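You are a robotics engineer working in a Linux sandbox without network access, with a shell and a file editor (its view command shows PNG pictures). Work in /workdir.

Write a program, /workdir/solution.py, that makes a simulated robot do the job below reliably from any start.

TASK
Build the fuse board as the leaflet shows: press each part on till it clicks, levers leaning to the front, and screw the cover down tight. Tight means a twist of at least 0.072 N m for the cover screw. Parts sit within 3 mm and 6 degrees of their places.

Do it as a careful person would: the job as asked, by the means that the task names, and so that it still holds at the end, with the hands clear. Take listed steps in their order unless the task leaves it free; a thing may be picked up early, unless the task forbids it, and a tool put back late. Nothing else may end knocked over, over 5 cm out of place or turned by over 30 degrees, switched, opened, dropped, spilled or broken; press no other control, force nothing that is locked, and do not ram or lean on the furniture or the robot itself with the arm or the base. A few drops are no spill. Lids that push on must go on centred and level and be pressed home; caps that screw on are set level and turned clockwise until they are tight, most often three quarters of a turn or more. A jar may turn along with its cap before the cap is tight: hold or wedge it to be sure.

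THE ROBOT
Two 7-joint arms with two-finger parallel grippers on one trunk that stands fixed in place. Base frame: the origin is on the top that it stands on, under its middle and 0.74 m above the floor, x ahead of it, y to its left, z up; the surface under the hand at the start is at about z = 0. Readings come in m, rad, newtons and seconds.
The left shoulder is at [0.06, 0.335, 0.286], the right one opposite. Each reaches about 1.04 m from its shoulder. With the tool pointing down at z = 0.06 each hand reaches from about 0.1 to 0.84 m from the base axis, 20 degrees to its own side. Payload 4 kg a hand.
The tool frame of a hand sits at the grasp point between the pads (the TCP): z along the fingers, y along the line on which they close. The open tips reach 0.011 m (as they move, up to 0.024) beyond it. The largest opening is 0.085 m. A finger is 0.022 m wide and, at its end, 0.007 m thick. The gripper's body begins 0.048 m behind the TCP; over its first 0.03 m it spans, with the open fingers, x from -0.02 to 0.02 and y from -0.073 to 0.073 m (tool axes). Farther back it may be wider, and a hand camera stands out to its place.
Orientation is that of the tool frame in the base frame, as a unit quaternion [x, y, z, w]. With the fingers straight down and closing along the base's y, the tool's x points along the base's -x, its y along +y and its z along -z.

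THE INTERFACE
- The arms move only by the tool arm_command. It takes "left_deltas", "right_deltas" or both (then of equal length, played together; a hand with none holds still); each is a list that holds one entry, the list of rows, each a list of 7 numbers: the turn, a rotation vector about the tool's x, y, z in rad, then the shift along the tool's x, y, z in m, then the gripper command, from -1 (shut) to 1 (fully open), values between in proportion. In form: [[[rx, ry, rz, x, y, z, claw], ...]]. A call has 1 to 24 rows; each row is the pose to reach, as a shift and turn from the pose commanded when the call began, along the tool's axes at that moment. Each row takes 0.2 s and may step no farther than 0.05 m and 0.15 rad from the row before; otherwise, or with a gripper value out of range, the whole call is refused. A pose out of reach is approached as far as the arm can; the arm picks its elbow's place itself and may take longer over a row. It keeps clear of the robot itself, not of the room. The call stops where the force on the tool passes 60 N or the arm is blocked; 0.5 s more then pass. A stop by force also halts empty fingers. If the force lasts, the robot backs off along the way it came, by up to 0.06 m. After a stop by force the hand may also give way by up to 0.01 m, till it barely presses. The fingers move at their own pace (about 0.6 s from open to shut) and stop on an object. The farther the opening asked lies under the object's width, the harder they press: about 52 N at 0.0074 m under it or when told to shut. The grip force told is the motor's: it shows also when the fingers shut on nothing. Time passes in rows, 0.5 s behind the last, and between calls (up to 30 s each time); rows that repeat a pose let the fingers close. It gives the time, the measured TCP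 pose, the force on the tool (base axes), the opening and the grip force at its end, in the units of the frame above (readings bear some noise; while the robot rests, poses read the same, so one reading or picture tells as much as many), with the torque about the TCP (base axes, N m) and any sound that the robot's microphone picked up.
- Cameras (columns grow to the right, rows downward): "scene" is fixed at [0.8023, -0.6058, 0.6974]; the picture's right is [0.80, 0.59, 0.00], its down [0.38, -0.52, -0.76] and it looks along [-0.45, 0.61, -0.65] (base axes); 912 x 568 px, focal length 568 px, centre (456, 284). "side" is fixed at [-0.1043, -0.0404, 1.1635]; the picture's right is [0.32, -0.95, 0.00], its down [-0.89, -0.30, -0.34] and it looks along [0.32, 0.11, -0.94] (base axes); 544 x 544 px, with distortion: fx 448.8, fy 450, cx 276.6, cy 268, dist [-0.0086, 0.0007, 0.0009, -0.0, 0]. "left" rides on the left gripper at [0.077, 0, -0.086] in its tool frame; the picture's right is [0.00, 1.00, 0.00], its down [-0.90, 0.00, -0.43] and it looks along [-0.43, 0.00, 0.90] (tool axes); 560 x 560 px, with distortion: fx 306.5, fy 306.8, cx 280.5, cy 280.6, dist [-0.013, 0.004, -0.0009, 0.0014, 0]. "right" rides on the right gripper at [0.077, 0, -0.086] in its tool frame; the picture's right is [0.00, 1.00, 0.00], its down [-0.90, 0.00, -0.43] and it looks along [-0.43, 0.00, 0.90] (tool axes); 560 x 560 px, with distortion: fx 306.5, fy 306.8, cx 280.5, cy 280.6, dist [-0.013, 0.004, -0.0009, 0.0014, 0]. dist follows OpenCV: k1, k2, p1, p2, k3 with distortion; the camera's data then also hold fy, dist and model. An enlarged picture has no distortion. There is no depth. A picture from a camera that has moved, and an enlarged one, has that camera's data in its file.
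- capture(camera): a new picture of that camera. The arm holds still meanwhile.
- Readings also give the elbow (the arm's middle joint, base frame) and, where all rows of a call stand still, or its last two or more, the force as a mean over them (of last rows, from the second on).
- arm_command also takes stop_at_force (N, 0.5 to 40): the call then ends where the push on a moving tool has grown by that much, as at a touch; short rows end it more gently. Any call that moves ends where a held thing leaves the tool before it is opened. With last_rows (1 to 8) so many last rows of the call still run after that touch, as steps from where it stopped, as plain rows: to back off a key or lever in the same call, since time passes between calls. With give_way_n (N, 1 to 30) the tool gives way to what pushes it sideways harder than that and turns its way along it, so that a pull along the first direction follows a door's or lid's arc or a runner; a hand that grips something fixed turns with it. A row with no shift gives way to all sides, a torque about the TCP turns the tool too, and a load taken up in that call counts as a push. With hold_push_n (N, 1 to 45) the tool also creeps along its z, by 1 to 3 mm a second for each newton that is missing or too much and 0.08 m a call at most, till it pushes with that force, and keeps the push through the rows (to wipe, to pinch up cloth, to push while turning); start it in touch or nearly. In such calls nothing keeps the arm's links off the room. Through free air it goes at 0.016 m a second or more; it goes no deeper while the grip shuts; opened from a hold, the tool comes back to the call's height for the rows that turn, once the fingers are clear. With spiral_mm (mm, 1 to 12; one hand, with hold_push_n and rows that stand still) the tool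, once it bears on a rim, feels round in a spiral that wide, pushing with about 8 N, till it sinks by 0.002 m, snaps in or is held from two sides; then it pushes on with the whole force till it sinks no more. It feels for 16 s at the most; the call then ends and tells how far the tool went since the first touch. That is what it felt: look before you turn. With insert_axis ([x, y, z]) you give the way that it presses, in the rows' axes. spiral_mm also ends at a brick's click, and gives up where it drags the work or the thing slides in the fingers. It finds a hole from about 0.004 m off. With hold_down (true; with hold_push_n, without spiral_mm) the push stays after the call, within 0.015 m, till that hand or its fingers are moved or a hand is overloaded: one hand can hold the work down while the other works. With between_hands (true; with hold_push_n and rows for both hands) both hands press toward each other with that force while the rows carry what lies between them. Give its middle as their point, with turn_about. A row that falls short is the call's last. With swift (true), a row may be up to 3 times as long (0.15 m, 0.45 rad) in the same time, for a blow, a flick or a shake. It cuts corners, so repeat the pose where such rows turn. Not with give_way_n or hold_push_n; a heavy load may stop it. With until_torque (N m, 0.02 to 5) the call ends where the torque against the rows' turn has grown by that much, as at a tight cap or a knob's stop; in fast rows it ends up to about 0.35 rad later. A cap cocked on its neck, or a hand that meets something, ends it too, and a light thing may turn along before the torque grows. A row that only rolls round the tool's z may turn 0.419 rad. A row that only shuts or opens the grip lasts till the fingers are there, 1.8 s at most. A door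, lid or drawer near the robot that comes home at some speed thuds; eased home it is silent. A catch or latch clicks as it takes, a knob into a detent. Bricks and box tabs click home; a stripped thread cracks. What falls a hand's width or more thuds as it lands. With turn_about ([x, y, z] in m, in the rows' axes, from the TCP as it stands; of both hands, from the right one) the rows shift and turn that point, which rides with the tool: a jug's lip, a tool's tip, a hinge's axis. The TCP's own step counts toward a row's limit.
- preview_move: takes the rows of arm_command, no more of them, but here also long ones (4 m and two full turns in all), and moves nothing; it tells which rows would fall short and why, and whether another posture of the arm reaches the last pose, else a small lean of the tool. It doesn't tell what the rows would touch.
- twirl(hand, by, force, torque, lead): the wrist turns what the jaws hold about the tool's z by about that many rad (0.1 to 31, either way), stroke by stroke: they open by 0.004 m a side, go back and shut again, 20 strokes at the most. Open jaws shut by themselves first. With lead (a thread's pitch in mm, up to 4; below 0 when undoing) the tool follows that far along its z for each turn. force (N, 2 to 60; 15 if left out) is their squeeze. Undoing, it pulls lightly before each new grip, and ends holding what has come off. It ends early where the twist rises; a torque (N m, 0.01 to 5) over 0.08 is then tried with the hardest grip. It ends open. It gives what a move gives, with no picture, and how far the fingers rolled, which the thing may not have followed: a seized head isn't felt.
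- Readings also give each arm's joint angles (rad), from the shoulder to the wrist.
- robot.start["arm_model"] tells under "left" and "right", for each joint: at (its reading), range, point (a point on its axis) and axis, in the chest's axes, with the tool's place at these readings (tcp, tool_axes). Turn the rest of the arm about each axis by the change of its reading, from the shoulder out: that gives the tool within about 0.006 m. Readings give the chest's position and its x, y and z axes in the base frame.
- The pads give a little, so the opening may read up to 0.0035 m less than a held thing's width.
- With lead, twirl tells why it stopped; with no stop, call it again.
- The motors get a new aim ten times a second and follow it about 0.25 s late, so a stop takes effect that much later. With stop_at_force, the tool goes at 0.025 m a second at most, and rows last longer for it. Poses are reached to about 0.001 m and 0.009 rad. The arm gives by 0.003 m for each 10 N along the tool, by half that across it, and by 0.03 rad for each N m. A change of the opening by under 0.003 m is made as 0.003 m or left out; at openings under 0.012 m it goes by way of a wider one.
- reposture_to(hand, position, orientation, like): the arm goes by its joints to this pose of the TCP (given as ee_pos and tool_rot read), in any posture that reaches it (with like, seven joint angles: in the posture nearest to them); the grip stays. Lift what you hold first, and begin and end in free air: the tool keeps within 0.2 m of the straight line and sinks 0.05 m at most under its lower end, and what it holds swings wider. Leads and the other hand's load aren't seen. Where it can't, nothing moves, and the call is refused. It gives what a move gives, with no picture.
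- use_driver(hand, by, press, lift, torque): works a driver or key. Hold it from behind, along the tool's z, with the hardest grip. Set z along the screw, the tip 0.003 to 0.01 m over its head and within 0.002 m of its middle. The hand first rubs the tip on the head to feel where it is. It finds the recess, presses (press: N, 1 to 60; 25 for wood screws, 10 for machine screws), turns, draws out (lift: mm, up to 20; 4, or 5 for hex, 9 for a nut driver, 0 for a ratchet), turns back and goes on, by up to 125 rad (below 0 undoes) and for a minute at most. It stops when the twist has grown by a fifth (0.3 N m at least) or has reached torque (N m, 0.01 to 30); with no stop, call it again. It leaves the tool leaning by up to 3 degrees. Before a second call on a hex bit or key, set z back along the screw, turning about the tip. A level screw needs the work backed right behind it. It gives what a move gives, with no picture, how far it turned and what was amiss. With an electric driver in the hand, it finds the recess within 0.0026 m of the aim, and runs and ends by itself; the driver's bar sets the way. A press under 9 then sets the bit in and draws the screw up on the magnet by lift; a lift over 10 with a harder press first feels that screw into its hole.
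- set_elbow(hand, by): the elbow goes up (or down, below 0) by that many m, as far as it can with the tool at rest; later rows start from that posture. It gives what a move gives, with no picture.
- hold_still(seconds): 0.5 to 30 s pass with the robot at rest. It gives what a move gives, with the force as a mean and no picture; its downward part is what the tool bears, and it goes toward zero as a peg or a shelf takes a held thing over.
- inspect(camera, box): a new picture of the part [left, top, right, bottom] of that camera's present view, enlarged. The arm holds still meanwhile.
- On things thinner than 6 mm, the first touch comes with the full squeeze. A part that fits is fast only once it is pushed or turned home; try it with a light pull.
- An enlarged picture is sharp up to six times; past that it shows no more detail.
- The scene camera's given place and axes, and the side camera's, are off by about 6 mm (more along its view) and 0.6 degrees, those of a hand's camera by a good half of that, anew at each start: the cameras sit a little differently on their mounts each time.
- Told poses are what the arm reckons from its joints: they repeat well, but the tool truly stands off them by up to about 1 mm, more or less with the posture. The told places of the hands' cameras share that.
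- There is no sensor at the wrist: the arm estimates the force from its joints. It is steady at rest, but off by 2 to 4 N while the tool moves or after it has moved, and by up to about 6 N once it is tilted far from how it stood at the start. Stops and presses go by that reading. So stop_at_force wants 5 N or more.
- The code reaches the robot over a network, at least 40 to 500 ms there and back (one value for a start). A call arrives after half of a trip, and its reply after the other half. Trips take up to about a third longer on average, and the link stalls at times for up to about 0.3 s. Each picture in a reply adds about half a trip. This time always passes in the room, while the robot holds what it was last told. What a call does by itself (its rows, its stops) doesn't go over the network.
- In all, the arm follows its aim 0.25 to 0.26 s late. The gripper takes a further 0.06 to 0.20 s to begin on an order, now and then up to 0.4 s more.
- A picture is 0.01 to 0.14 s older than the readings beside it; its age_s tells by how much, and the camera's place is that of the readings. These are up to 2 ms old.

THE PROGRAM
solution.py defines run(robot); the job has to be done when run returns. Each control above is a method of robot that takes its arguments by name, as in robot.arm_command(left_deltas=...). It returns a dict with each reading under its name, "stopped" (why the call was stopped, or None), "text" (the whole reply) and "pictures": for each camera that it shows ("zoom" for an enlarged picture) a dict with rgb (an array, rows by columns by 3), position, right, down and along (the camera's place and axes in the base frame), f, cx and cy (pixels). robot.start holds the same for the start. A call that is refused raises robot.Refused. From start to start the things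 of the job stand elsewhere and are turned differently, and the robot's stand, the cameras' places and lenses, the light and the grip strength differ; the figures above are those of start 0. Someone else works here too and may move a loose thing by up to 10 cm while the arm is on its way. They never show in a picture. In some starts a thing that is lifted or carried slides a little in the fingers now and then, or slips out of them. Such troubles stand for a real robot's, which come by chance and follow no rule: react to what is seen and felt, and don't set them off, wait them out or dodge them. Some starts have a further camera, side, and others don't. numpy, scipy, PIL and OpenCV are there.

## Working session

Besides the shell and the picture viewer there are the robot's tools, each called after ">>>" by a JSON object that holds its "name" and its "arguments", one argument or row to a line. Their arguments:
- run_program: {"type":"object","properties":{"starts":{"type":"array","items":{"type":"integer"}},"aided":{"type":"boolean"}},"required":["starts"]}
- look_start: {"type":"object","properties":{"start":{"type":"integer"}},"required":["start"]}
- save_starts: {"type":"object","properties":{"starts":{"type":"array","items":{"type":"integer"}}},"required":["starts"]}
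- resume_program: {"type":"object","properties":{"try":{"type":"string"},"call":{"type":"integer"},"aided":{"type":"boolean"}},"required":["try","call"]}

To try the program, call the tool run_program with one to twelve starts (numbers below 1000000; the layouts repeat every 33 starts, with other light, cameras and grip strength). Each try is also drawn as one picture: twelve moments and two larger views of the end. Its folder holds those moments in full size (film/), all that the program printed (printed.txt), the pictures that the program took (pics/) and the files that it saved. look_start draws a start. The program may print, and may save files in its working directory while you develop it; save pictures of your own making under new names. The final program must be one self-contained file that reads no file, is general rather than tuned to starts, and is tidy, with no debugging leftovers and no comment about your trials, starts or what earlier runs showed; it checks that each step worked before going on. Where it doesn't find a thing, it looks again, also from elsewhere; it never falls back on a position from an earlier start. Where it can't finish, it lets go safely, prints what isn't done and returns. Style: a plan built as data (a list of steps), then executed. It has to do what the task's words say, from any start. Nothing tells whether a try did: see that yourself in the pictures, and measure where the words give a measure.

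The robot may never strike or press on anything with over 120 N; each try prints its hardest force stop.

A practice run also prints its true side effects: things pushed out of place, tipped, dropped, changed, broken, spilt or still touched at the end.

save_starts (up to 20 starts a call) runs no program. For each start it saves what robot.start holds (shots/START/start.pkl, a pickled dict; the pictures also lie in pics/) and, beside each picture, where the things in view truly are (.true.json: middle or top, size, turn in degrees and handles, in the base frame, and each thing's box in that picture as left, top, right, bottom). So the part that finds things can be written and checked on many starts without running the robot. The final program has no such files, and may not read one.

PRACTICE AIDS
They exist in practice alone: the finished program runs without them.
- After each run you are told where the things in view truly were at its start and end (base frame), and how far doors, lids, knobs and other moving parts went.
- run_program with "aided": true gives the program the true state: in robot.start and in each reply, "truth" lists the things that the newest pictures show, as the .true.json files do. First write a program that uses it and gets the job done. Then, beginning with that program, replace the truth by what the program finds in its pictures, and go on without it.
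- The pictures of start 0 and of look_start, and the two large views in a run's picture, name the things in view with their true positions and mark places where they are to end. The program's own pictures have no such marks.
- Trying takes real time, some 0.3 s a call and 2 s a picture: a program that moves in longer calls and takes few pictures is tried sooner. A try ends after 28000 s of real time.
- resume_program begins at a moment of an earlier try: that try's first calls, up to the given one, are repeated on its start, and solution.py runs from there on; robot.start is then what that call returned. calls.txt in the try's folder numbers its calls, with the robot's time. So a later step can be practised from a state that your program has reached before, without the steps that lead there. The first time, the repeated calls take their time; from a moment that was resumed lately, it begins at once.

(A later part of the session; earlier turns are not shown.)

View /workdir/tmp/m.png

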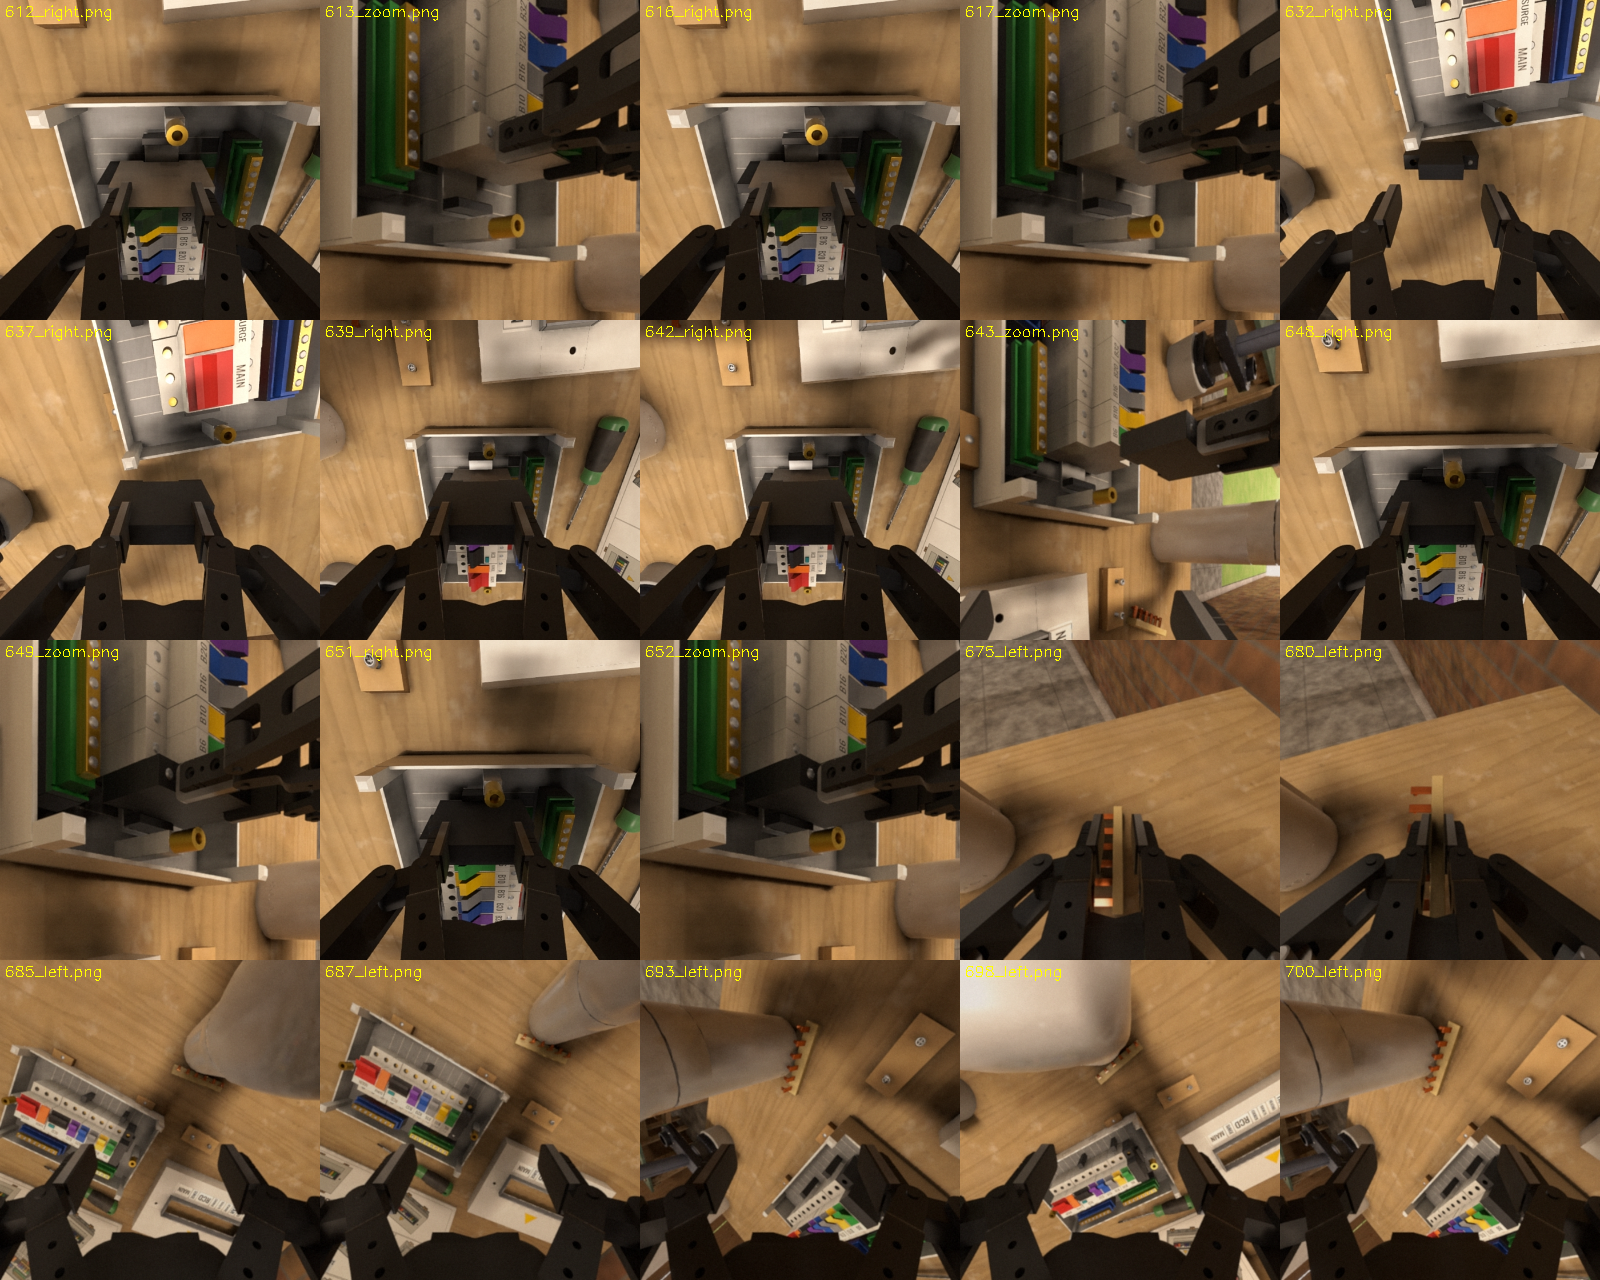

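```bash
cd /workdir; cat src/i_scout.py; cat tools/replay.py; cat tools/devrun.py
```

```text
# ---------------------------------------------------------------- looking

BOARD_TOP = 465                     # mm: how high the board at the back of the bench may be
WIDE_VIEWS = [                      # arm, camera's place, what it looks at, heading in degrees
    (1, (0.35, -0.11, 0.572), (0.28, -0.1, 0), 15), (1, (0.47, -0.22, 0.59), (0.5, -0.22, 0), 10),
    (1, (0.37, -0.41, 0.572), (0.3, -0.38, 0), -15), (0, (0.36, 0.52, 0.572), (0.28, 0.53, 0), 25),
    (0, (0.46, 0.42, 0.59), (0.48, 0.42, 0), 10), (0, (0.35, 0.16, 0.572), (0.28, 0.15, 0), -20),
    (0, (0.55, 0.08, 0.6), (0.78, 0, 0), -20)]
FOUND = 0.33                        # the grade from which a sighting counts
TRUST = 0.08                        # by how much a new idea of a thing's pose has to beat the old one, or an odd way up a usual one
RAW_SPREAD = np.array([8 * MM, 8 * MM, 8 * MM, 0.02, 0.02, 0.04])       # the errors of a view before calibration
VIEW_SPREAD = np.array([1.5 * MM, 1.5 * MM, MM, 0.004, 0.004, 0.006])   # and after it
GRIP_SPREAD = np.array([3 * MM, 0.8 * MM, 3 * MM, 0.012, 0.1, 0.012])
PLACE_SPREAD = np.array([2 * MM, 1.5 * MM, 2 * MM, 0.015, 0.03, 0.015])


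class Scout:
    """Keeps the poses of the things up to date from the hands' pictures."""

    def __init__(self, planner, pilot):
        self.planner, self.pilot, self.box = planner, pilot, planner.box

    def look(self, arm, at=None, span=0.0):
        """A view from an arm's camera; enlarged to span around a point, if one is given."""
        robot = [body for each in self.planner.arms for body in each.bodies()] + [(shape, np.eye(4)) for shape in mast_shapes()]
        return View(arm.picture(at, span), arm.pose @ arm.camera, arm.mount, robot)

    def vacant(self, thing, at, *without):
        """Whether a thing at a pose would be clear of all else that is known."""
        others = [(shape if thing.small else shape.envelope, T) for shape, T in self.planner.bodies(thing, *without)]
        twins = (np.linalg.norm((apply(at, shape.middle) - apply(T, shape.middle))[:2]) for shape, T in others if shape.radius < SMALL)
        return thing.shape.clearance(at[None], others, SNUG)[0] > -3.5 * MM and not (thing.small and any(far < 0.013 for far in twins))

    def note(self, thing, seen):
        thing.pose, thing.seen = seen.pose, seen
        for other in self.planner.things:
            if other.nest and other.nest[0] is thing:
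                other.pose = seen.pose @ other.nest[1]
                other.sockets = (other.pose, *other.sockets[1:])

    def find(self, things, areas, views, fallen=True):
        """Searches areas (view, middle, span) for things and gives each its best sighting that is vacant. Tells those found."""
        sightings, bodies = [], self.planner.bodies(*things)
        for view, middle, span in areas:
            plans = cache(partial(Plan, view, middle=middle, span=span, bodies=bodies))
            for thing in things:
                for way_up, template in enumerate(thing.templates[:None if fallen else len(thing.rests)]):
                    known = [(thing.pose, TRUST)] if thing.pose is not None and thing.template_at(thing.pose) is template else []
                    for guess, trust in known + [(guess, 0) for guess in plans(template.cell).search(template, 8 if thing.small else 3)]:
                        gaps = (gap(guess, seen.pose) for _, seen, other in sightings if other is thing)
                        if self.vacant(thing, guess, *things) and not any(far < 2 * template.cell and angle < 0.12 for far, angle in gaps):
                            familiar = thing.pose is not None and np.linalg.norm(apply(guess, thing.shape.middle) - thing.middle) < 0.012
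                            seen = examine(template, guess, views, bodies, 2 * template.cell, familiar)
                            sightings.append((seen.grade + trust - TRUST * (way_up >= len(thing.rests)), seen, thing))
        missing = list(things)
        for _, seen, thing in sorted(sightings, key=lambda entry: -entry[0]):
            if thing in missing and seen.grade > FOUND and self.vacant(thing, seen.pose, *missing):
                self.note(thing, seen)
                missing.remove(thing)
        return [thing for thing in things if thing not in missing]

    def refine(self, thing, views):
        """Fits a thing that has been found more closely, and turns it round if its colours call for that and its edges allow it."""
        bodies = self.planner.bodies(thing)
        seen = examine(thing.seen.template, thing.pose, views, bodies)
        if template := thing.template_at(turned := thing.reversed(seen.pose)):
            old, new = (examine(*idea, views, bodies, familiar=False) for idea in ((seen.template, seen.pose), (template, turned)))
            if new.grade > old.grade + TRUST and new.support > old.support - TRUST / 2:
                seen = examine(template, turned, views, bodies)
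        if seen.grade > FOUND:
            self.note(thing, seen)
        return seen

    def sight(self, thing, view, spread, reaches, aside=(0,)):
        """A fixed thing as one view shows it, with all the errors of that view: the best of the fits that start so many mm aside."""
        starts, bodies = [nudge(thing.pose, step) for step in steps(x=aside, y=aside)], self.planner.bodies(thing)
        fits = (fit(thing.shape, start, [view], pose(start[:3, 3]), spread, reaches, bodies) for start in starts)
        return max(fits, key=lambda seen: seen.support)

    def calibrate(self, views):
        """Finds how the cameras truly sit on the hands, from (arm, view) of the box."""
        for reaches, aside in (((10, 6, 3, 2), (0, -8, 8)), ((3, 2, 1), (0, -3, 3)), ((2, 1), (0,))):
            fits = [(arm, view, self.sight(self.box, view, RAW_SPREAD, np.array(reaches) * MM, aside)) for arm, view in views
                    if view.shows(apply(self.box.pose, self.box.shape.vertices)).mean() > 0.6]
            sightings = [(arm.side, view.told, inv(view.pose) @ seen.pose, seen.doubt) for arm, view, seen in fits if seen.support > 0.45]
            self.box.pose = calibrate(self.box.pose, sightings, {arm.side: arm.mount for arm in self.planner.arms})

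    def fence(self, floor, *solids):
        """Keeps the hands above a floor, and away from the mast and from solids in the frame of the box."""
        self.planner.floor = floor
        self.planner.fixtures = [(shape, np.eye(4)) for shape in mast_shapes()] + [(Shape([solid]), self.box.pose) for solid in solids]

    def sweep(self):
        """Looks over the bench from high up, and finds the box. Gives (arm, view, what it looks at) for each picture."""
        arms, shots, boxes = self.planner.arms, [], []
        for arm in arms:
            arm.claw = FULL_OPENING
            arm.rise(max(BOARD_TOP * MM + 0.035 - arm.pose[2, 3], 0))
        self.fence(BOARD_TOP * MM - 0.01)
        for index, eye, target, heading in WIDE_VIEWS:
            if self.pilot.travel(arms[index], eye_pose(eye, target, heading * DEG)):
                shots.append((arms[index], view := self.look(arms[index]), np.array(target)))
                if self.find([self.box], [(view, np.array(target), 0.32)], [view]):
                    boxes.append(self.box.seen)
        if not boxes:
            raise Snag("the box isn't found")
        self.note(self.box, max(boxes, key=lambda seen: seen.grade * seen.shown))
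        return shots

    def circle(self):
        """Looks at the box closely with each hand, from several sides. Gives (arm, view) for each picture."""
        shots = []
        for arm, angle in itertools.product(self.planner.arms, (-85, 85, 0)):
            bearing = math.atan2(*(self.box.middle - arm.chain.shoulder)[1::-1])
            if self.pilot.overlook([arm], self.box.middle, 0.25, bearing + (angle + np.array([0, -15, 15])) * DEG):
                shots.append((arm, self.look(arm)))
        return shots

    def survey(self):
        """Calibrates the cameras on the box, finds all things, and fences off the board behind them and the wall at their side."""
        planner, shots = self.planner, self.sweep()
        self.fence(0.11, board := block("", both(1500), (420, 620), (0, BOARD_TOP)), block("", both(350), (190, 420), (0, 280)))
        self.calibrate(close := [shot[:2] for shot in shots] + self.circle())
        behind = apply(self.box.pose, (0, 0.32, 0.1))
        if arm := self.pilot.overlook(planner.arms, behind, 0.52):
            shots.append((arm, self.look(arm), behind))
        self.fence(0.3, board)
        views, areas = [view for _, view, *_ in close + shots[-1:]], [(view, target, 0.32) for _, view, target in shots]
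        wanted = [thing for thing in planner.things if thing is not self.box and not thing.nest]
        leaflet, *others = sorted(wanted, key=lambda thing: -thing.shape.radius)
        if not self.find([leaflet], [(view, behind, 0.18) for view, *_ in areas[-4:]], views):
            self.search(leaflet, behind)
        slid = (examine(leaflet.seen.template, nudge(leaflet.pose, step), views, planner.bodies(leaflet), 8 * MM)
                for step in steps(x=range(-72, 73, 12)))
        self.note(leaflet, max(slid, key=lambda seen: seen.grade))
        for group in (others[:1], others[1:]):
            self.find(group, areas, views, fallen=False)
        points = np.vstack([apply(thing.pose, (thing.bulk or thing.shape).vertices) for thing in planner.things if thing.pose is not None])
        points = apply(inv(self.box.pose), np.vstack([points, np.zeros(3), *(0.75 * arm.chain.shoulder for arm in planner.arms)]))
        planner.bench = ConvexHull(apply(self.box.pose, grid(*zip(points.min(0), points.max(0))))[:, :2]).equations
        left = points[:, 0].min() / MM - 150
        self.fence(0.0, board, block("", (left - 300, left), both(1500), (0, 1500)))
        for thing in others:
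            if thing.pose is None:
                self.search(thing)
            else:
                self.refine(thing, views)

    def confirm(self, arm, thing, view):
        """Whether a thing that has just been found holds good together with a second picture, from aslant. A small one is enlarged."""
        middle, radius, bodies = thing.middle, thing.shape.radius, self.planner.bodies(thing)
        zoom, avoided = ((middle, 0.04), 4 * unit(middle - view.pose[:3, 3])) if thing.small else ((), thing.pose[:3, 1])
        sights = [(sight, abs(sight @ avoided) + 3 * (not in_sight(middle - 0.2 * sight, middle[None], bodies)[0]))
                  for sight in sight_lines(35, 8)]
        views = [self.look(arm, *zoom) if zoom else view]
        if self.pilot.aim([arm], middle, 0.2 + 1.2 * radius, sights):
            views.append(self.look(arm, *zoom))
        thing.pose = None
        return bool(self.find([thing], [(each, middle, radius + 0.012) for each in views], views)) and thing.seen.grade > 1.3 * FOUND

    def spy(self, thing, place):
        """Whether a lost thing is found around a place. The hands keep high enough to pass over it."""
        planner, floor = self.planner, self.planner.floor
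        planner.floor, found = max(floor, 0.09), False
        with suppress(Snag):
            if arm := self.pilot.overlook([arm for arm in planner.arms if not arm.load], place, 0.28 + 1.2 * thing.shape.radius):
                self.review(view := self.look(arm), thing)
                found = self.find([thing], [(view, place, 0.22)], [view]) and self.confirm(arm, thing, view)
        planner.floor, thing.pose = floor, thing.pose if found else None
        return found

    def search(self, thing, start=None):
        """Looks for a thing: in its sockets, then near to start or to where it was last, then from many places."""
        if start is None:
            known = [each.middle for each in self.planner.things if each.pose is not None]
            start = np.median(known, axis=0) if thing.pose is None else thing.middle
        thing.pose = thing.nest = None
        caught = (self.stands(thing, at) if thing.small else np.linalg.norm((at[:3, 3] - start)[:2]) < 0.06 and self.sits(thing, at)
                  for at in thing.sockets)
        if any(caught) or self.spy(thing, start * (1, 1, 0) + 0.02 * Z):
            return
        places, bench = grid(*(np.arange(low, high, 0.2) for low, high in BENCH.T), [0.02]), self.planner.bench
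        if bench is not None:
            places = places[(places[:, :2] @ bench[:, :2].T + bench[:, 2]).max(1) < 0.12]
        places = places[np.argsort(np.linalg.norm(places - start, axis=1))]
        if not any(self.spy(thing, place) for place in [*places, *places[:16] + (0.07, 0.07, 0)]):
            raise Stuck(f"the {thing.name} can't be found")

    def sides(self, point, distance):
        """Brings an idle hand's camera to see a point from three sides in turn. Yields the arm each time."""
        idle = [arm for arm in self.planner.arms if not arm.load]
        for side in np.split(sight_lines(35, 12), 3):
            if arm := self.pilot.aim(idle, point, distance, [(sight, 0.0) for sight in side]):
                yield arm

    def sits(self, thing, at):
        """Whether a part is seen to have fallen into its place, or nearly so."""
        def ranked(guesses):
            return sorted((examine(thing.template_at(at), guess, views, bodies) for guess in guesses), key=lambda seen: -seen.grade)

        thing.pose, thing.seen, bodies = at, None, self.planner.bodies(thing)
        views = [self.look(arm) for arm in self.sides(thing.middle, 0.22 + thing.shape.radius)]
        poses = [seen.pose for seen in ranked(nudge(at, step) for step in steps(x=range(-12, 13, 6), z=range(0, 19, 3)))[:5]]
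        for spread in (2 * PLACE_SPREAD, PLACE_SPREAD):
            poses = [best_fit(thing.shape, each, views, each @ pose(thing.shape.middle), spread, steps(), bodies).pose for each in poses]
        thing.pose = next((seen.pose for seen in ranked(poses) if seen.grade > 1.3 * FOUND), None)
        return thing.pose is not None

    def stands(self, thing, at, arm=None):
        """Whether a small thing is seen to stand in a hole: by an arm from where that is, or else from other sides."""
        thing.pose, thing.seen, middle = at, None, apply(at, thing.shape.middle)
        arms = itertools.chain([arm] if arm else [], self.sides(middle, 0.22))
        aslant = (each for each in arms if unit(apply(each.pose, CAMERA) - middle)[2] < 0.94)
        for error, support in (self.centre(each, thing.shape, at) for each in aslant):
            if support > 0.53 and np.linalg.norm(error[:3, 3]) < 3 * MM:
                return True
        thing.pose = None
        return False

    def review(self, view, *without):
        """Checks the loose things that a view shows, and follows those that have been moved."""
        for thing in self.planner.things:
            followed = thing.loose and thing.seen and thing.pose is not None and not thing.small and thing not in without
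            if followed and view.shows(thing.middle[None])[0]:
< truncated lines 227-259 >
...tle(steps(x=slides, z=slides, pitch=pitches))).support > seen.support + 0.12:
                seen = slid
        kept, turned = (fit(thing.shape, at, [view], arm.pads, GRIP_SPREAD / 3, (1.5 * MM, MM), self.planner.bodies(thing))
                        for at in (seen.pose, thing.reversed(seen.pose)))
        if max(seen.support, kept.support) + 0.06 < turned.support > 0.66:
            seen = turned
        arm.hold(thing, replace(arm.grip, pose=inv(seen.pose) @ arm.pose))
        return seen.support

    def anchor(self, view, thing):
        """Shifts a view so that a fixed thing shows where it is known to be. Gives the shift; None if too little of it shows."""
        seen = self.sight(thing, view, VIEW_SPREAD, (4 * MM, 2 * MM, MM, MM / 2))
        if seen.support < 0.4 or np.linalg.det(seen.doubt) > np.prod(VIEW_SPREAD ** 2) / 500:
            return None
        view.told = (error := thing.pose @ inv(seen.pose)) @ view.told
        return error

    def gauge(self, holder, views, anchor):
        """Fits a held thing as views show it against a fixed one. The first view is the holder's."""
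        thing, errors = holder.load, [self.anchor(view, anchor) for view in views]
        own = np.eye(4) if errors[0] is None else errors[0]
        seen = best_fit(thing.shape, own @ thing.pose, [view for view, error in zip(views, errors) if error is not None], own @ holder.pads,
                        PLACE_SPREAD, [*steps(x=(0, -3, 3)), *steps(z=(-3, 3))], self.planner.bodies(thing))
        if own is errors[0]:
            holder.hold(thing, replace(holder.grip, pose=inv(seen.pose) @ own @ holder.pose))
        return seen
from dev import *
TN={'green bar':'green terminal bar','blue bar':'blue terminal bar','isolator':'main isolator','blank':'blank module','cover':'fuse board cover','screwdriver':'green screwdriver'}
_F={}
def restore(f,S):
    for t in f.planner.things:
        t.pose,t.loose,s,*m=S['things'].get(t.name) or S['things'].get({'first screw':'left screw','second screw':'right screw'}.get(t.name),(None,t.loose,None))
        if m: t.nest=(f.things['screw holder'],shift(-.022 if 'first' in t.name else .022,0,.006)) if m[0] else None
        t.seen=s and Sighting(s[0],t.pose,t.templates[s[1]],s[2])
    for a,(m,load,grip,claw,P,q,op) in zip(f.arms,S['arms']):
        a.mount[:]=m;a.claw=claw;a.load=load and f.things[{'left screw':'first screw','right screw':'second screw'}.get(load,load)];a.grip=grip and Grip(**grip);a.pose=P;a.q=q;a.opening=op
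    f.planner.bench=S['bench'];f.planner.fixtures[2:]=[(Shape([('',v)]),T) for v,T in S['fix']]
def fitter(run):
    if run not in _F:
        st=pickle.load(open(f'/workdir/runs/{run}/start.pkl','rb'))
        _F[run]=Fitter(type('R',(),dict(start=st)),make_things())
    return _F[run]
def state(run,k):
    f=fitter(run);restore(f,pickle.load(open(f'/workdir/runs/{run}/state{k}.pkl','rb')));return f
def at(run,n):
    f=fitter(run);D=pickle.load(open(f'/workdir/runs/{run}/views/{n:03d}.pkl','rb'));restore(f,D['state'])
    arm=f.arms[D['side']=='right'];pic=dict(D['pic'],rgb=cv2.imdecode(D['pic']['rgb'],1))
    robot=[b for a in f.arms for b in a.bodies()]+[(s,np.eye(4)) for s in mast_shapes()]
    return f,arm,View(pic,arm.pose@arm.camera,arm.mount,robot),D['truth']
def nviews(run): return len(glob.glob(f'/workdir/runs/{run}/views/*.pkl'))
def tru(T,name): 
    t=T.get(TN.get(name,name));return t and np.array(t['centre'])
def runs(p): return sorted((d.split('/')[-1] for d in glob.glob(f'/workdir/runs/{p}*')),key=lambda d:(d.split('_')[0],int(d.split('start')[1])))


# ================================================================ development harness
import pickle as _pk, time as _tm, os as _os, sys as _sys, traceback as _tb, builtins as _bi, resource as _rs
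_CFG = eval(open('/workdir/tmp/cfg.txt').read())
_LOG = open('trace.txt', 'w'); _ST = dict(calls=0, t=0.0, pic=None, truth={}, fitter=None); _VIEWS = []
np.set_printoptions(precision=1, suppress=True, linewidth=200)
def _t(*a): _bi.print(f"[{_ST['calls']} {_ST['t']:.0f}s]", *a, file=_LOG, flush=True)
def print(*a):
    _t('##', *a)
    if _CFG.get('echo'): _bi.print(*a)
class _Spy:
    def __init__(s, r): s.r, s.Refused, s.start = r, r.Refused, r.start
    def __getattr__(s, n):
        def f(**k):
            _ST['calls'] += 1
            if _ST['calls'] > _CFG.get('maxcalls', 1e9): raise ZeroDivisionError('maxcalls')
            o = getattr(s.r, n)(**k); _ST['t'] = o.get('time_s', _ST['t'])
            for t in o.get('truth') or []: _ST['truth'][t['name']] = t
            side = k.get('hand') or k.get('camera') or ('left' if 'left_deltas' in k else 'right')
            if side not in ('left', 'right'): return o
            _ST.setdefault('tz', []).append(o.get(side + '_wrist_torque', [0] * 3)[2])
            rows = k.get(side + '_deltas', [[]])[0]
            extra = [l for l in o['text'].split('\n') if not l.startswith(('left_', 'right_', 'chest', 'time_s', 'left j', 'right j'))]
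            if n not in ('capture', 'inspect'):
                _t(' ', side[0], n.replace('arm_command', 'mv'), len(rows), {a: b for a, b in k.items() if a not in ('left_deltas', 'right_deltas', 'hand', 'position', 'orientation', 'like')} or '',
                   np.array(o[side + '_ee_pos']) * 1000, 'F', np.array(o[side + '_ft_force']), 'op %.1f' % (o[side + '_opening'] * 1000), 'g', o[side + '_gripper_force'], *(['Tz %.2f' % o[side + '_wrist_torque'][2]] if 'hold_push_n' in k else []),
                   *(['q', np.array(o[side + '_joint angles'])] if len(rows) > 6 and not k.get('stop_at_force') or not rows else []), *extra)
            return o
        return f
def _wrap(cls, name, after):
    old = getattr(cls, name)
    def new(self, *a, **k):
        t = _tm.process_time(); r = old(self, *a, **k); after(self, r, _tm.process_time() - t, *a, **k); return r
    setattr(cls, name, new)
def _state(f):
    return dict(things={t.name: (t.pose, t.loose, t.seen and (t.seen.grade, next(i for i, x in enumerate(t.templates) if x is t.seen.template), t.seen.shown), t.nest is not None, t.home, t.sockets) for t in f.planner.things},
                arms=[(a.mount.copy(), a.load and a.load.name, a.grip and vars(a.grip), a.claw, a.pose, a.q, a.opening) for a in f.arms], bench=f.planner.bench,
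                fix=[(s.vertices, T) for s, T in f.planner.fixtures[2:]], calls=_ST['calls'], extra={k: v for k, v in vars(f).items() if isinstance(v, (dict, set)) and k != 'things'})
def _restore(f, S):
    for t in f.planner.things:
        t.pose, t.loose, s, nest, t.home, t.sockets = S['things'][t.name]; t.nest = t.nest if nest else None
        t.seen = s and Sighting(s[0], t.pose, t.templates[s[1]], s[2])
    for a, (m, load, grip, claw, *_) in zip(f.arms, S['arms']):
        a.mount[:] = m; a.claw = claw; a.load = load and f.things[load]; a.grip = grip and Grip(**grip)
    f.planner.bench = S['bench']; f.planner.fixtures += [(Shape([('', v)]), T) for v, T in S['fix']]; _ST['calls'] = S['calls']; vars(f).update(S.get('extra', {}))
def _looked(self, v, dt, arm, *a, **k):
    _t('  look', arm.side, len(_VIEWS)); _VIEWS.append(0)
    pic = dict(v.picture, rgb=cv2.imencode('.png', v.picture['rgb'])[1])
    _pk.dump(dict(pic=pic, side=arm.side, state=_state(_ST['fitter']), truth=dict(_ST['truth'])), open('views/%03d.pkl' % (len(_VIEWS) - 1), 'wb'))
def _found(self, r, dt, things, *a, **k): _t('  find %.1fs' % dt, *[f"{t.name}:{t.seen.grade:.2f}@{t.middle * 1000}" if t in r else t.name + ':NONE' for t in things])
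def _sensed(self, r, dt, arm, *a, **k):
    near = min(arm.load.grips, key=lambda g: np.dot(gap(g.pose, arm.grip.pose), (1, .03))); D = inv(near.pose @ shift(z=.02)) @ arm.grip.pose @ shift(z=.02)
    _t('  in hand %.1fs' % dt, arm.load.name, 'support %.2f' % r, D[:3, 3] * 1000, rotvec(D) / DEG)
_wrap(Scout, 'look', _looked); _wrap(Scout, 'find', _found); _wrap(Scout, 'sense_load', _sensed)
_wrap(Scout, 'anchor', lambda s, r, dt, v, t: _ST.setdefault('anch', []).append('None' if r is None else str((apply(r, t.middle) - t.middle) @ t.pose[:3, :3] * 1000)))
_oldinit = Landing.__init__
def _init(self, *a, **k): _ST['L'] = self; _oldinit(self, *a, **k); _t('  helper', self.helper and (self.helper.side, (self.helper.pose[:3, 2] @ self.target[:3, :3]).round(1)))
Landing.__init__ = _init
def _gauged(s, r, dt, holder, views, anchor):
    thing = holder.load
    T = _ST['L'].target if 'L' in _ST else thing.pose; B = s.box.pose[:3, :3]; tr = _ST['truth'].get(_TN.get(thing.name, thing.name))
    _t('  gauge' if holder else '## seat', '%.2f' % r.support, (r.pose - T)[:3, 3] @ B * 1000, rotvec(r.pose @ inv(T)) @ B / DEG, 'anch', *_ST.pop('anch', []),
       *(['true', (tr['centre'] - apply(T, thing.shape.middle)) @ B * 1000] if tr else []))
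_TN = {'green bar': 'green terminal bar', 'blue bar': 'blue terminal bar', 'isolator': 'main isolator', 'blank': 'blank module', 'cover': 'fuse board cover', 'screwdriver': 'green screwdriver'}
_wrap(Scout, 'gauge', _gauged)
def _seated(s, r, dt):
    B = s.scout.box.pose[:3, :3]; tr = _ST['truth'].get('fuse board cover')
    _t('## seat', (s.thing.pose - s.target)[:3, 3] @ B * 1000, rotvec(s.thing.pose @ inv(s.target)) @ B / DEG, *(['true', (tr['centre'] - apply(s.target, s.thing.shape.middle)) @ B * 1000] if tr else []))
_wrap(Landing, 'check_seat', _seated)
_wrap(Landing, 'touch', lambda s, r, dt, *a: _t('## touched' if s.thing.name == 'cover' else '  touched', '%.1f' % (s.height * 1000)))
_wrap(Scout, 'sight', lambda s, r, dt, t, v, sp, *a: sp[2] == 0 and _t('  sight', t.name, '%.2f' % r.support))
_wrap(Scout, 'sits', lambda s, r, dt, t, at: _t('## sits', t.name, r, *([(t.pose - at)[:3, 3] @ s.box.pose[:3, :3] * 1000, rotvec(t.pose @ inv(at)) @ s.box.pose[:3, :3] / DEG] if r else [])))
_wrap(Scout, 'centre', lambda s, r, dt, *a: _t('  centre', r[0][:3, 3] * 1000, '%.2f' % r[1]))
_wrap(Winder, 'stroke', lambda s, r, dt, *a: _t('  stroke %.0f' % (r[0] / DEG), r[1], 'seats', len(s.seats), 'tip', (s.tip - s.head) * 1000, 'head', round((s.head[2] - s.top) * 1000, 1), 'recess', (s.recess() - s.head)[:2] * 1000))
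_wrap(Winder, 'push', lambda s, r, dt, n: n > 2 and _t('  landed', (s.tip - s.head) * 1000))
_wrap(Winder, 'wind', lambda s, r, dt, *a: _t('## wound', len(s.twists), 'max %.2f' % (max(_ST['tz'][-4:]) - np.median(s.twists))))
_wrap(Scout, 'calibrate', lambda s, r, dt, *a: _t('  cal', s.box.pose[:2, 3] * 1000, *[a.mount * 1000 for a in s.planner.arms]))
_wrap(Planner, 'route', lambda s, r, dt, *a: (r is None or dt > 1.5) and _t('  route %.1fs' % dt, 'NONE' if r is None else len(r)))
_wrap(Hands, 'approach', lambda s, r, dt, *a: _t('  approach %.1fs' % dt, r and (r[0].side, r[1].width, round(r[1].cost, 2), round(math.degrees(math.acos(min(1, -r[0].pose[2, 2])))))))
_DROP = dict(_CFG.get('drop', {}))
def _drop(arm):
    name = arm.load.name; _DROP[name] -= 1
    if _ST['start'] in _CFG.get('aside', ()):
        pl = _ST['fitter'].planner; rng = np.random.default_rng(_ST['start'] + _ST['calls'])
        for _ in range(30):
            goal = shift(*rng.normal(0, 0.06, 2), 0.03) @ arm.pose
            if gap(goal, arm.pose)[0] > 0.06 and _ST['fitter'].pilot.drive(arm, goal): break
    if _ST['start'] in _CFG.get('near', ()):
        rng = np.random.default_rng(_ST['start'] + _ST['calls']); a = rng.uniform(0, 6.28); r = rng.uniform(0.003, 0.010)
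        arm.play([shift(r * math.cos(a), r * math.sin(a), 0) @ arm.pose])
    arm.set_claw(arm.opening + 8); arm.set_claw(0)
    raise Snag(f'INJECTED drop of {name}')
_oldcheck = Hands.check_load
def _check(self, arm):
    if _DROP.get(arm.load.name, 0) > 0 and _sys._getframe(1).f_code.co_name == (lambda d: d.get(_ST['start'], 'pick') if isinstance(d, dict) else d)(_CFG.get('dropat', 'pick')): _drop(arm)
    return _oldcheck(self, arm)
Hands.check_load = _check
_FALL = {}
class _Fell(Exception): pass
_olddescend = Landing.descend
def _descend(self):
    if not _FALL:
        _FALL.update({'_': 0}, **_CFG.get('fall', {}).get(_ST['start'], {}))
    h = _FALL.pop(self.thing.name, None)
    if h is None: return _olddescend(self)
    arm, way, name = self.arm, self.berth.way, self.thing.name
    self.locate(); arm.go(pose(way[0]) @ self.tool); arm.trim(pose(way[0]) @ self.tool)
    off = np.array([np.interp(h * MM, [0, *way[::-1, 2]], [0, *way[::-1, k]]) for k in range(3)])
    for o in [*(w for w in way[1:] if w[2] > h * MM), off]: arm.feel(pose(o) @ self.tool, TOUCH)
    arm.heard = ''; arm.set_claw(arm.opening + 3.5); arm.play([arm.pose] * 2); arm.set_claw(0); self.leave()
    for a in (arm, self.helper):
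        if a: self.scout.look(a)
    B = self.scout.box.pose[:3, :3]; tr = _ST['truth'].get(_TN.get(name, name))
    _t('## FELL', name, h, 'op %.1f' % arm.opening, repr(arm.heard), 'view', len(_VIEWS) - 1, *([(tr['centre'] - apply(self.target, self.thing.shape.middle)) @ B * 1000, {k: v for k, v in tr.items() if 'turn' in k or 'size' in k}] if tr else []))
    if _CFG.get('recover'): raise Snag(f'INJECTED fall of {name}')
    arm.hold(None, None); arm.set_claw(40); self.thing.pose, self.thing.loose, self.thing.seen = self.target, False, None
    raise _Fell()
Landing.descend = _descend
def _carry(*a):
    with suppress(_Fell): carry_out(*a)
def run(robot):
    _os.makedirs('views', exist_ok=True); t0 = _tm.time(); spy = _Spy(robot); first = 0; start = _ST['start'] = int(_os.getcwd().split('start')[-1])
    if 'resume' in _CFG:
        d, first = _CFG['resume']; spy.start = {**_pk.load(open(f'/workdir/runs/{d}/start.pkl', 'rb')), **{k: v for k, v in robot.start.items() if k != 'pictures'}}
    _pk.dump(_pk.load(open(f'/workdir/runs/{d}/start.pkl', 'rb')) if first else dict(robot.start), open('start.pkl', 'wb'))
    f = _ST['fitter'] = Fitter(spy, make_things()); plan = make_plan(); snags = 0
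    if first:
        o = _pk.load(open('start.pkl', 'rb'))
        for a in f.arms: a.camera = Arm(type('R', (), dict(start=o)), a.side).camera
        _restore(f, _pk.load(open(f'/workdir/runs/{d}/state{first}.pkl', 'rb')))
    try:
        if 'exp' in _CFG: return experiment(f, robot)
        if 'lost' in _CFG:
            t = f.things[_CFG['lost'][0]]; t.pose = shift(*_CFG['lost'][1]); t.sockets = ()
            for a in f.arms: a.claw = a.opening
            f.scout.search(t); t.sockets = (shift(.225, .342, .006),)
        for i, (label, action, arguments) in enumerate(plan):
            if i < first: continue
            _pk.dump(_state(f), open(f'state{i}.pkl', 'wb'))
            if i not in _CFG.get('steps', range(99)): continue
            if i >= _CFG.get('until', 99): break
            print('STEP', i, label); _carry(f, action, arguments)
        _t('## END')
    except Stuck as e:
        _t('## STUCK', e); _bi.print('STUCK', e)
        if hasattr(f, 'give_up'): f.give_up()
    except Exception: _t('## CRASH', _tb.format_exc()); _bi.print('CRASH')
    _t('## cpu %.0f wall %.0f mem %d' % (_tm.process_time(), _tm.time() - t0, _rs.getrusage(0).ru_maxrss // 1024))
```

```bash
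cd /workdir; ls runs/069_start455/pics | grep png | wc -l; ls runs/069_start455/pics | grep png | sort -n | tail -150 | tr '\n' ' '; cat runs/069_start455/printed.txt | tail -20; sed -n 225,262p src/i_scout.py
```

```text
277
591_zoom.png 596_right.png 597_zoom.png 599_right.png 600_zoom.png 620_left.png 625_left.png 628_left.png 634_left.png 641_right.png 646_right.png 649_right.png 652_right.png 653_zoom.png 660_right.png 661_zoom.png 675_left.png 680_left.png 682_left.png 685_left.png 686_zoom.png 693_left.png 694_zoom.png 698_left.png 699_zoom.png 701_left.png 702_zoom.png 709_zoom.png 710_zoom.png 716_right.png 721_right.png 723_right.png 726_right.png 727_zoom.png 731_right.png 732_zoom.png 734_right.png 735_zoom.png 737_right.png 738_zoom.png 745_zoom.png 746_zoom.png 755_right.png 760_right.png 762_right.png 765_right.png 766_zoom.png 773_right.png 774_zoom.png 779_zoom.png 780_zoom.png 792_left.png 797_left.png 799_left.png 802_left.png 803_zoom.png 806_left.png 807_zoom.png 816_left.png 819_left.png 820_zoom.png 826_left.png 827_zoom.png 829_left.png 830_zoom.png 832_left.png 833_zoom.png 843_left.png 846_left.png 847_zoom.png 852_left.png 853_zoom.png 862_left.png 866_left.png 867_zoom.png 874_left.png 875_zoom.png 881_left.png 882_zoom.png 891_left.png 894_left.png 895_zoom.png 899_left.png 900_zoom.png 906_left.png 907_zoom.png 913_left.png 914_zoom.png 920_zoom.png 921_zoom.png 930_left.png 935_left.png 937_left.png 940_left.png 941_zoom.png 944_left.png 945_zoom.png 951_left.png 952_zoom.png 954_left.png 955_zoom.png 965_zoom.png 966_zoom.png 972_left.png 973_zoom.png 978_left.png 981_left.png 982_zoom.png 987_zoom.png 993_right.png 994_zoom.png 999_right.png 1001_right.png 1002_zoom.png 1012_zoom.png 1017_right.png 1022_right.png 1027_right.png 1028_left.png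 1038_left.png 1041_left.png 1042_zoom.png 1043_zoom.png 1046_left.png 1047_zoom.png 1048_zoom.png 1054_left.png 1055_zoom.png 1056_zoom.png 1059_left.png 1060_zoom.png 1061_zoom.png 1217_left.png 1220_left.png 1221_zoom.png 1222_zoom.png 1229_left.png 1230_zoom.png 1231_zoom.png 1237_left.png 1238_zoom.png 1239_zoom.png 1245_left.png 1246_zoom.png 1247_zoom.png 1400_left.png 1401_right.png 1410_right.png 1412_right.png 1418_right.png press on the blank
press on the busbar
put on the cover
  the cover doesn't sit in its place
  the cover doesn't sit in its place
  the cover doesn't sit in its place
  the cover met something 4 mm above its place
  the cover met something 6 mm above its place
  the cover met something 4 mm above its place
  the cover met something 4 mm above its place
  the cover doesn't sit in its place
set a screw in the left hole
set a screw in the right hole
tighten the screw on the left
  tight at 0.30 N m
tighten the screw on the right
  tight at 0.49 N m
put the screwdriver back
take the hands away
The fuse board is built.
            followed = thing.loose and thing.seen and thing.pose is not None and not thing.small and thing not in without
            if followed and view.shows(thing.middle[None])[0]:
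                here = examine(thing.seen.template, thing.pose, [view], self.planner.bodies(thing))
                if here.shown > 0.7 and here.grade < 0.7 * FOUND:
                    before = thing.seen
                    if self.find([thing], [(view, thing.middle, 0.13)], [view]) and thing.seen.grade < 1.5 * FOUND:
                        self.note(thing, before)

    def respot(self, arm, thing):
        """Looks anew at a thing on the bench, or at one that stands on another. Tells whether it is in the picture."""
        view = self.look(arm)
        self.review(view, thing)
        if thing.seen and not thing.small:
            return bool(self.find([thing], [(view, thing.middle, 0.12)], [view])) and self.refine(thing, [view]).shown > 0.4
        if thing.nest:
            self.refine(thing.nest[0], [view])
        if thing.small:
            view = self.look(arm, thing.middle, 0.04)
        seen = self.sight(thing, view, VIEW_SPREAD * (1, 1, 0, 0, 0, 0), (2 * MM, MM, MM / 2))
        thing.pose = seen.pose
        return seen.support > 0.35

    def centre(self, arm, shape, at):
        """Finds a small round thing at a known height. Gives its shift from a pose, and how well the view bears that out."""
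        view = self.look(arm, apply(at, shape.middle), 0.03)
        seen = best_fit(shape, at, [view], pose(at[:3, 3]), np.array([1.5, 1.5, 0, 0, 0, 0]) * MM, steps(x=(-2, 0, 2), y=(-2, 0, 2)), ())
        return seen.pose @ inv(at), seen.support

    def sense_load(self, arm, view):
        """Finds how a held thing sits between the pads. Tells how well the view bears that out."""
        thing = arm.load
        settle = partial(best_fit, thing.shape, thing.pose, [view], arm.pads, GRIP_SPREAD, bodies=self.planner.bodies(thing))
        seen = settle(steps())
        for enough, slides, pitches in ((0.76, (-5, 0, 5), (0,)), (0.58, range(-14, 15, 7), range(-24, 25, 12))):
            if seen.support < enough and (slid := settle(steps(x=slides, z=slides, pitch=pitches))).support > seen.support + 0.12:
                seen = slid
        kept, turned = (fit(thing.shape, at, [view], arm.pads, GRIP_SPREAD / 3, (1.5 * MM, MM), self.planner.bodies(thing))
                        for at in (seen.pose, thing.reversed(seen.pose)))
```

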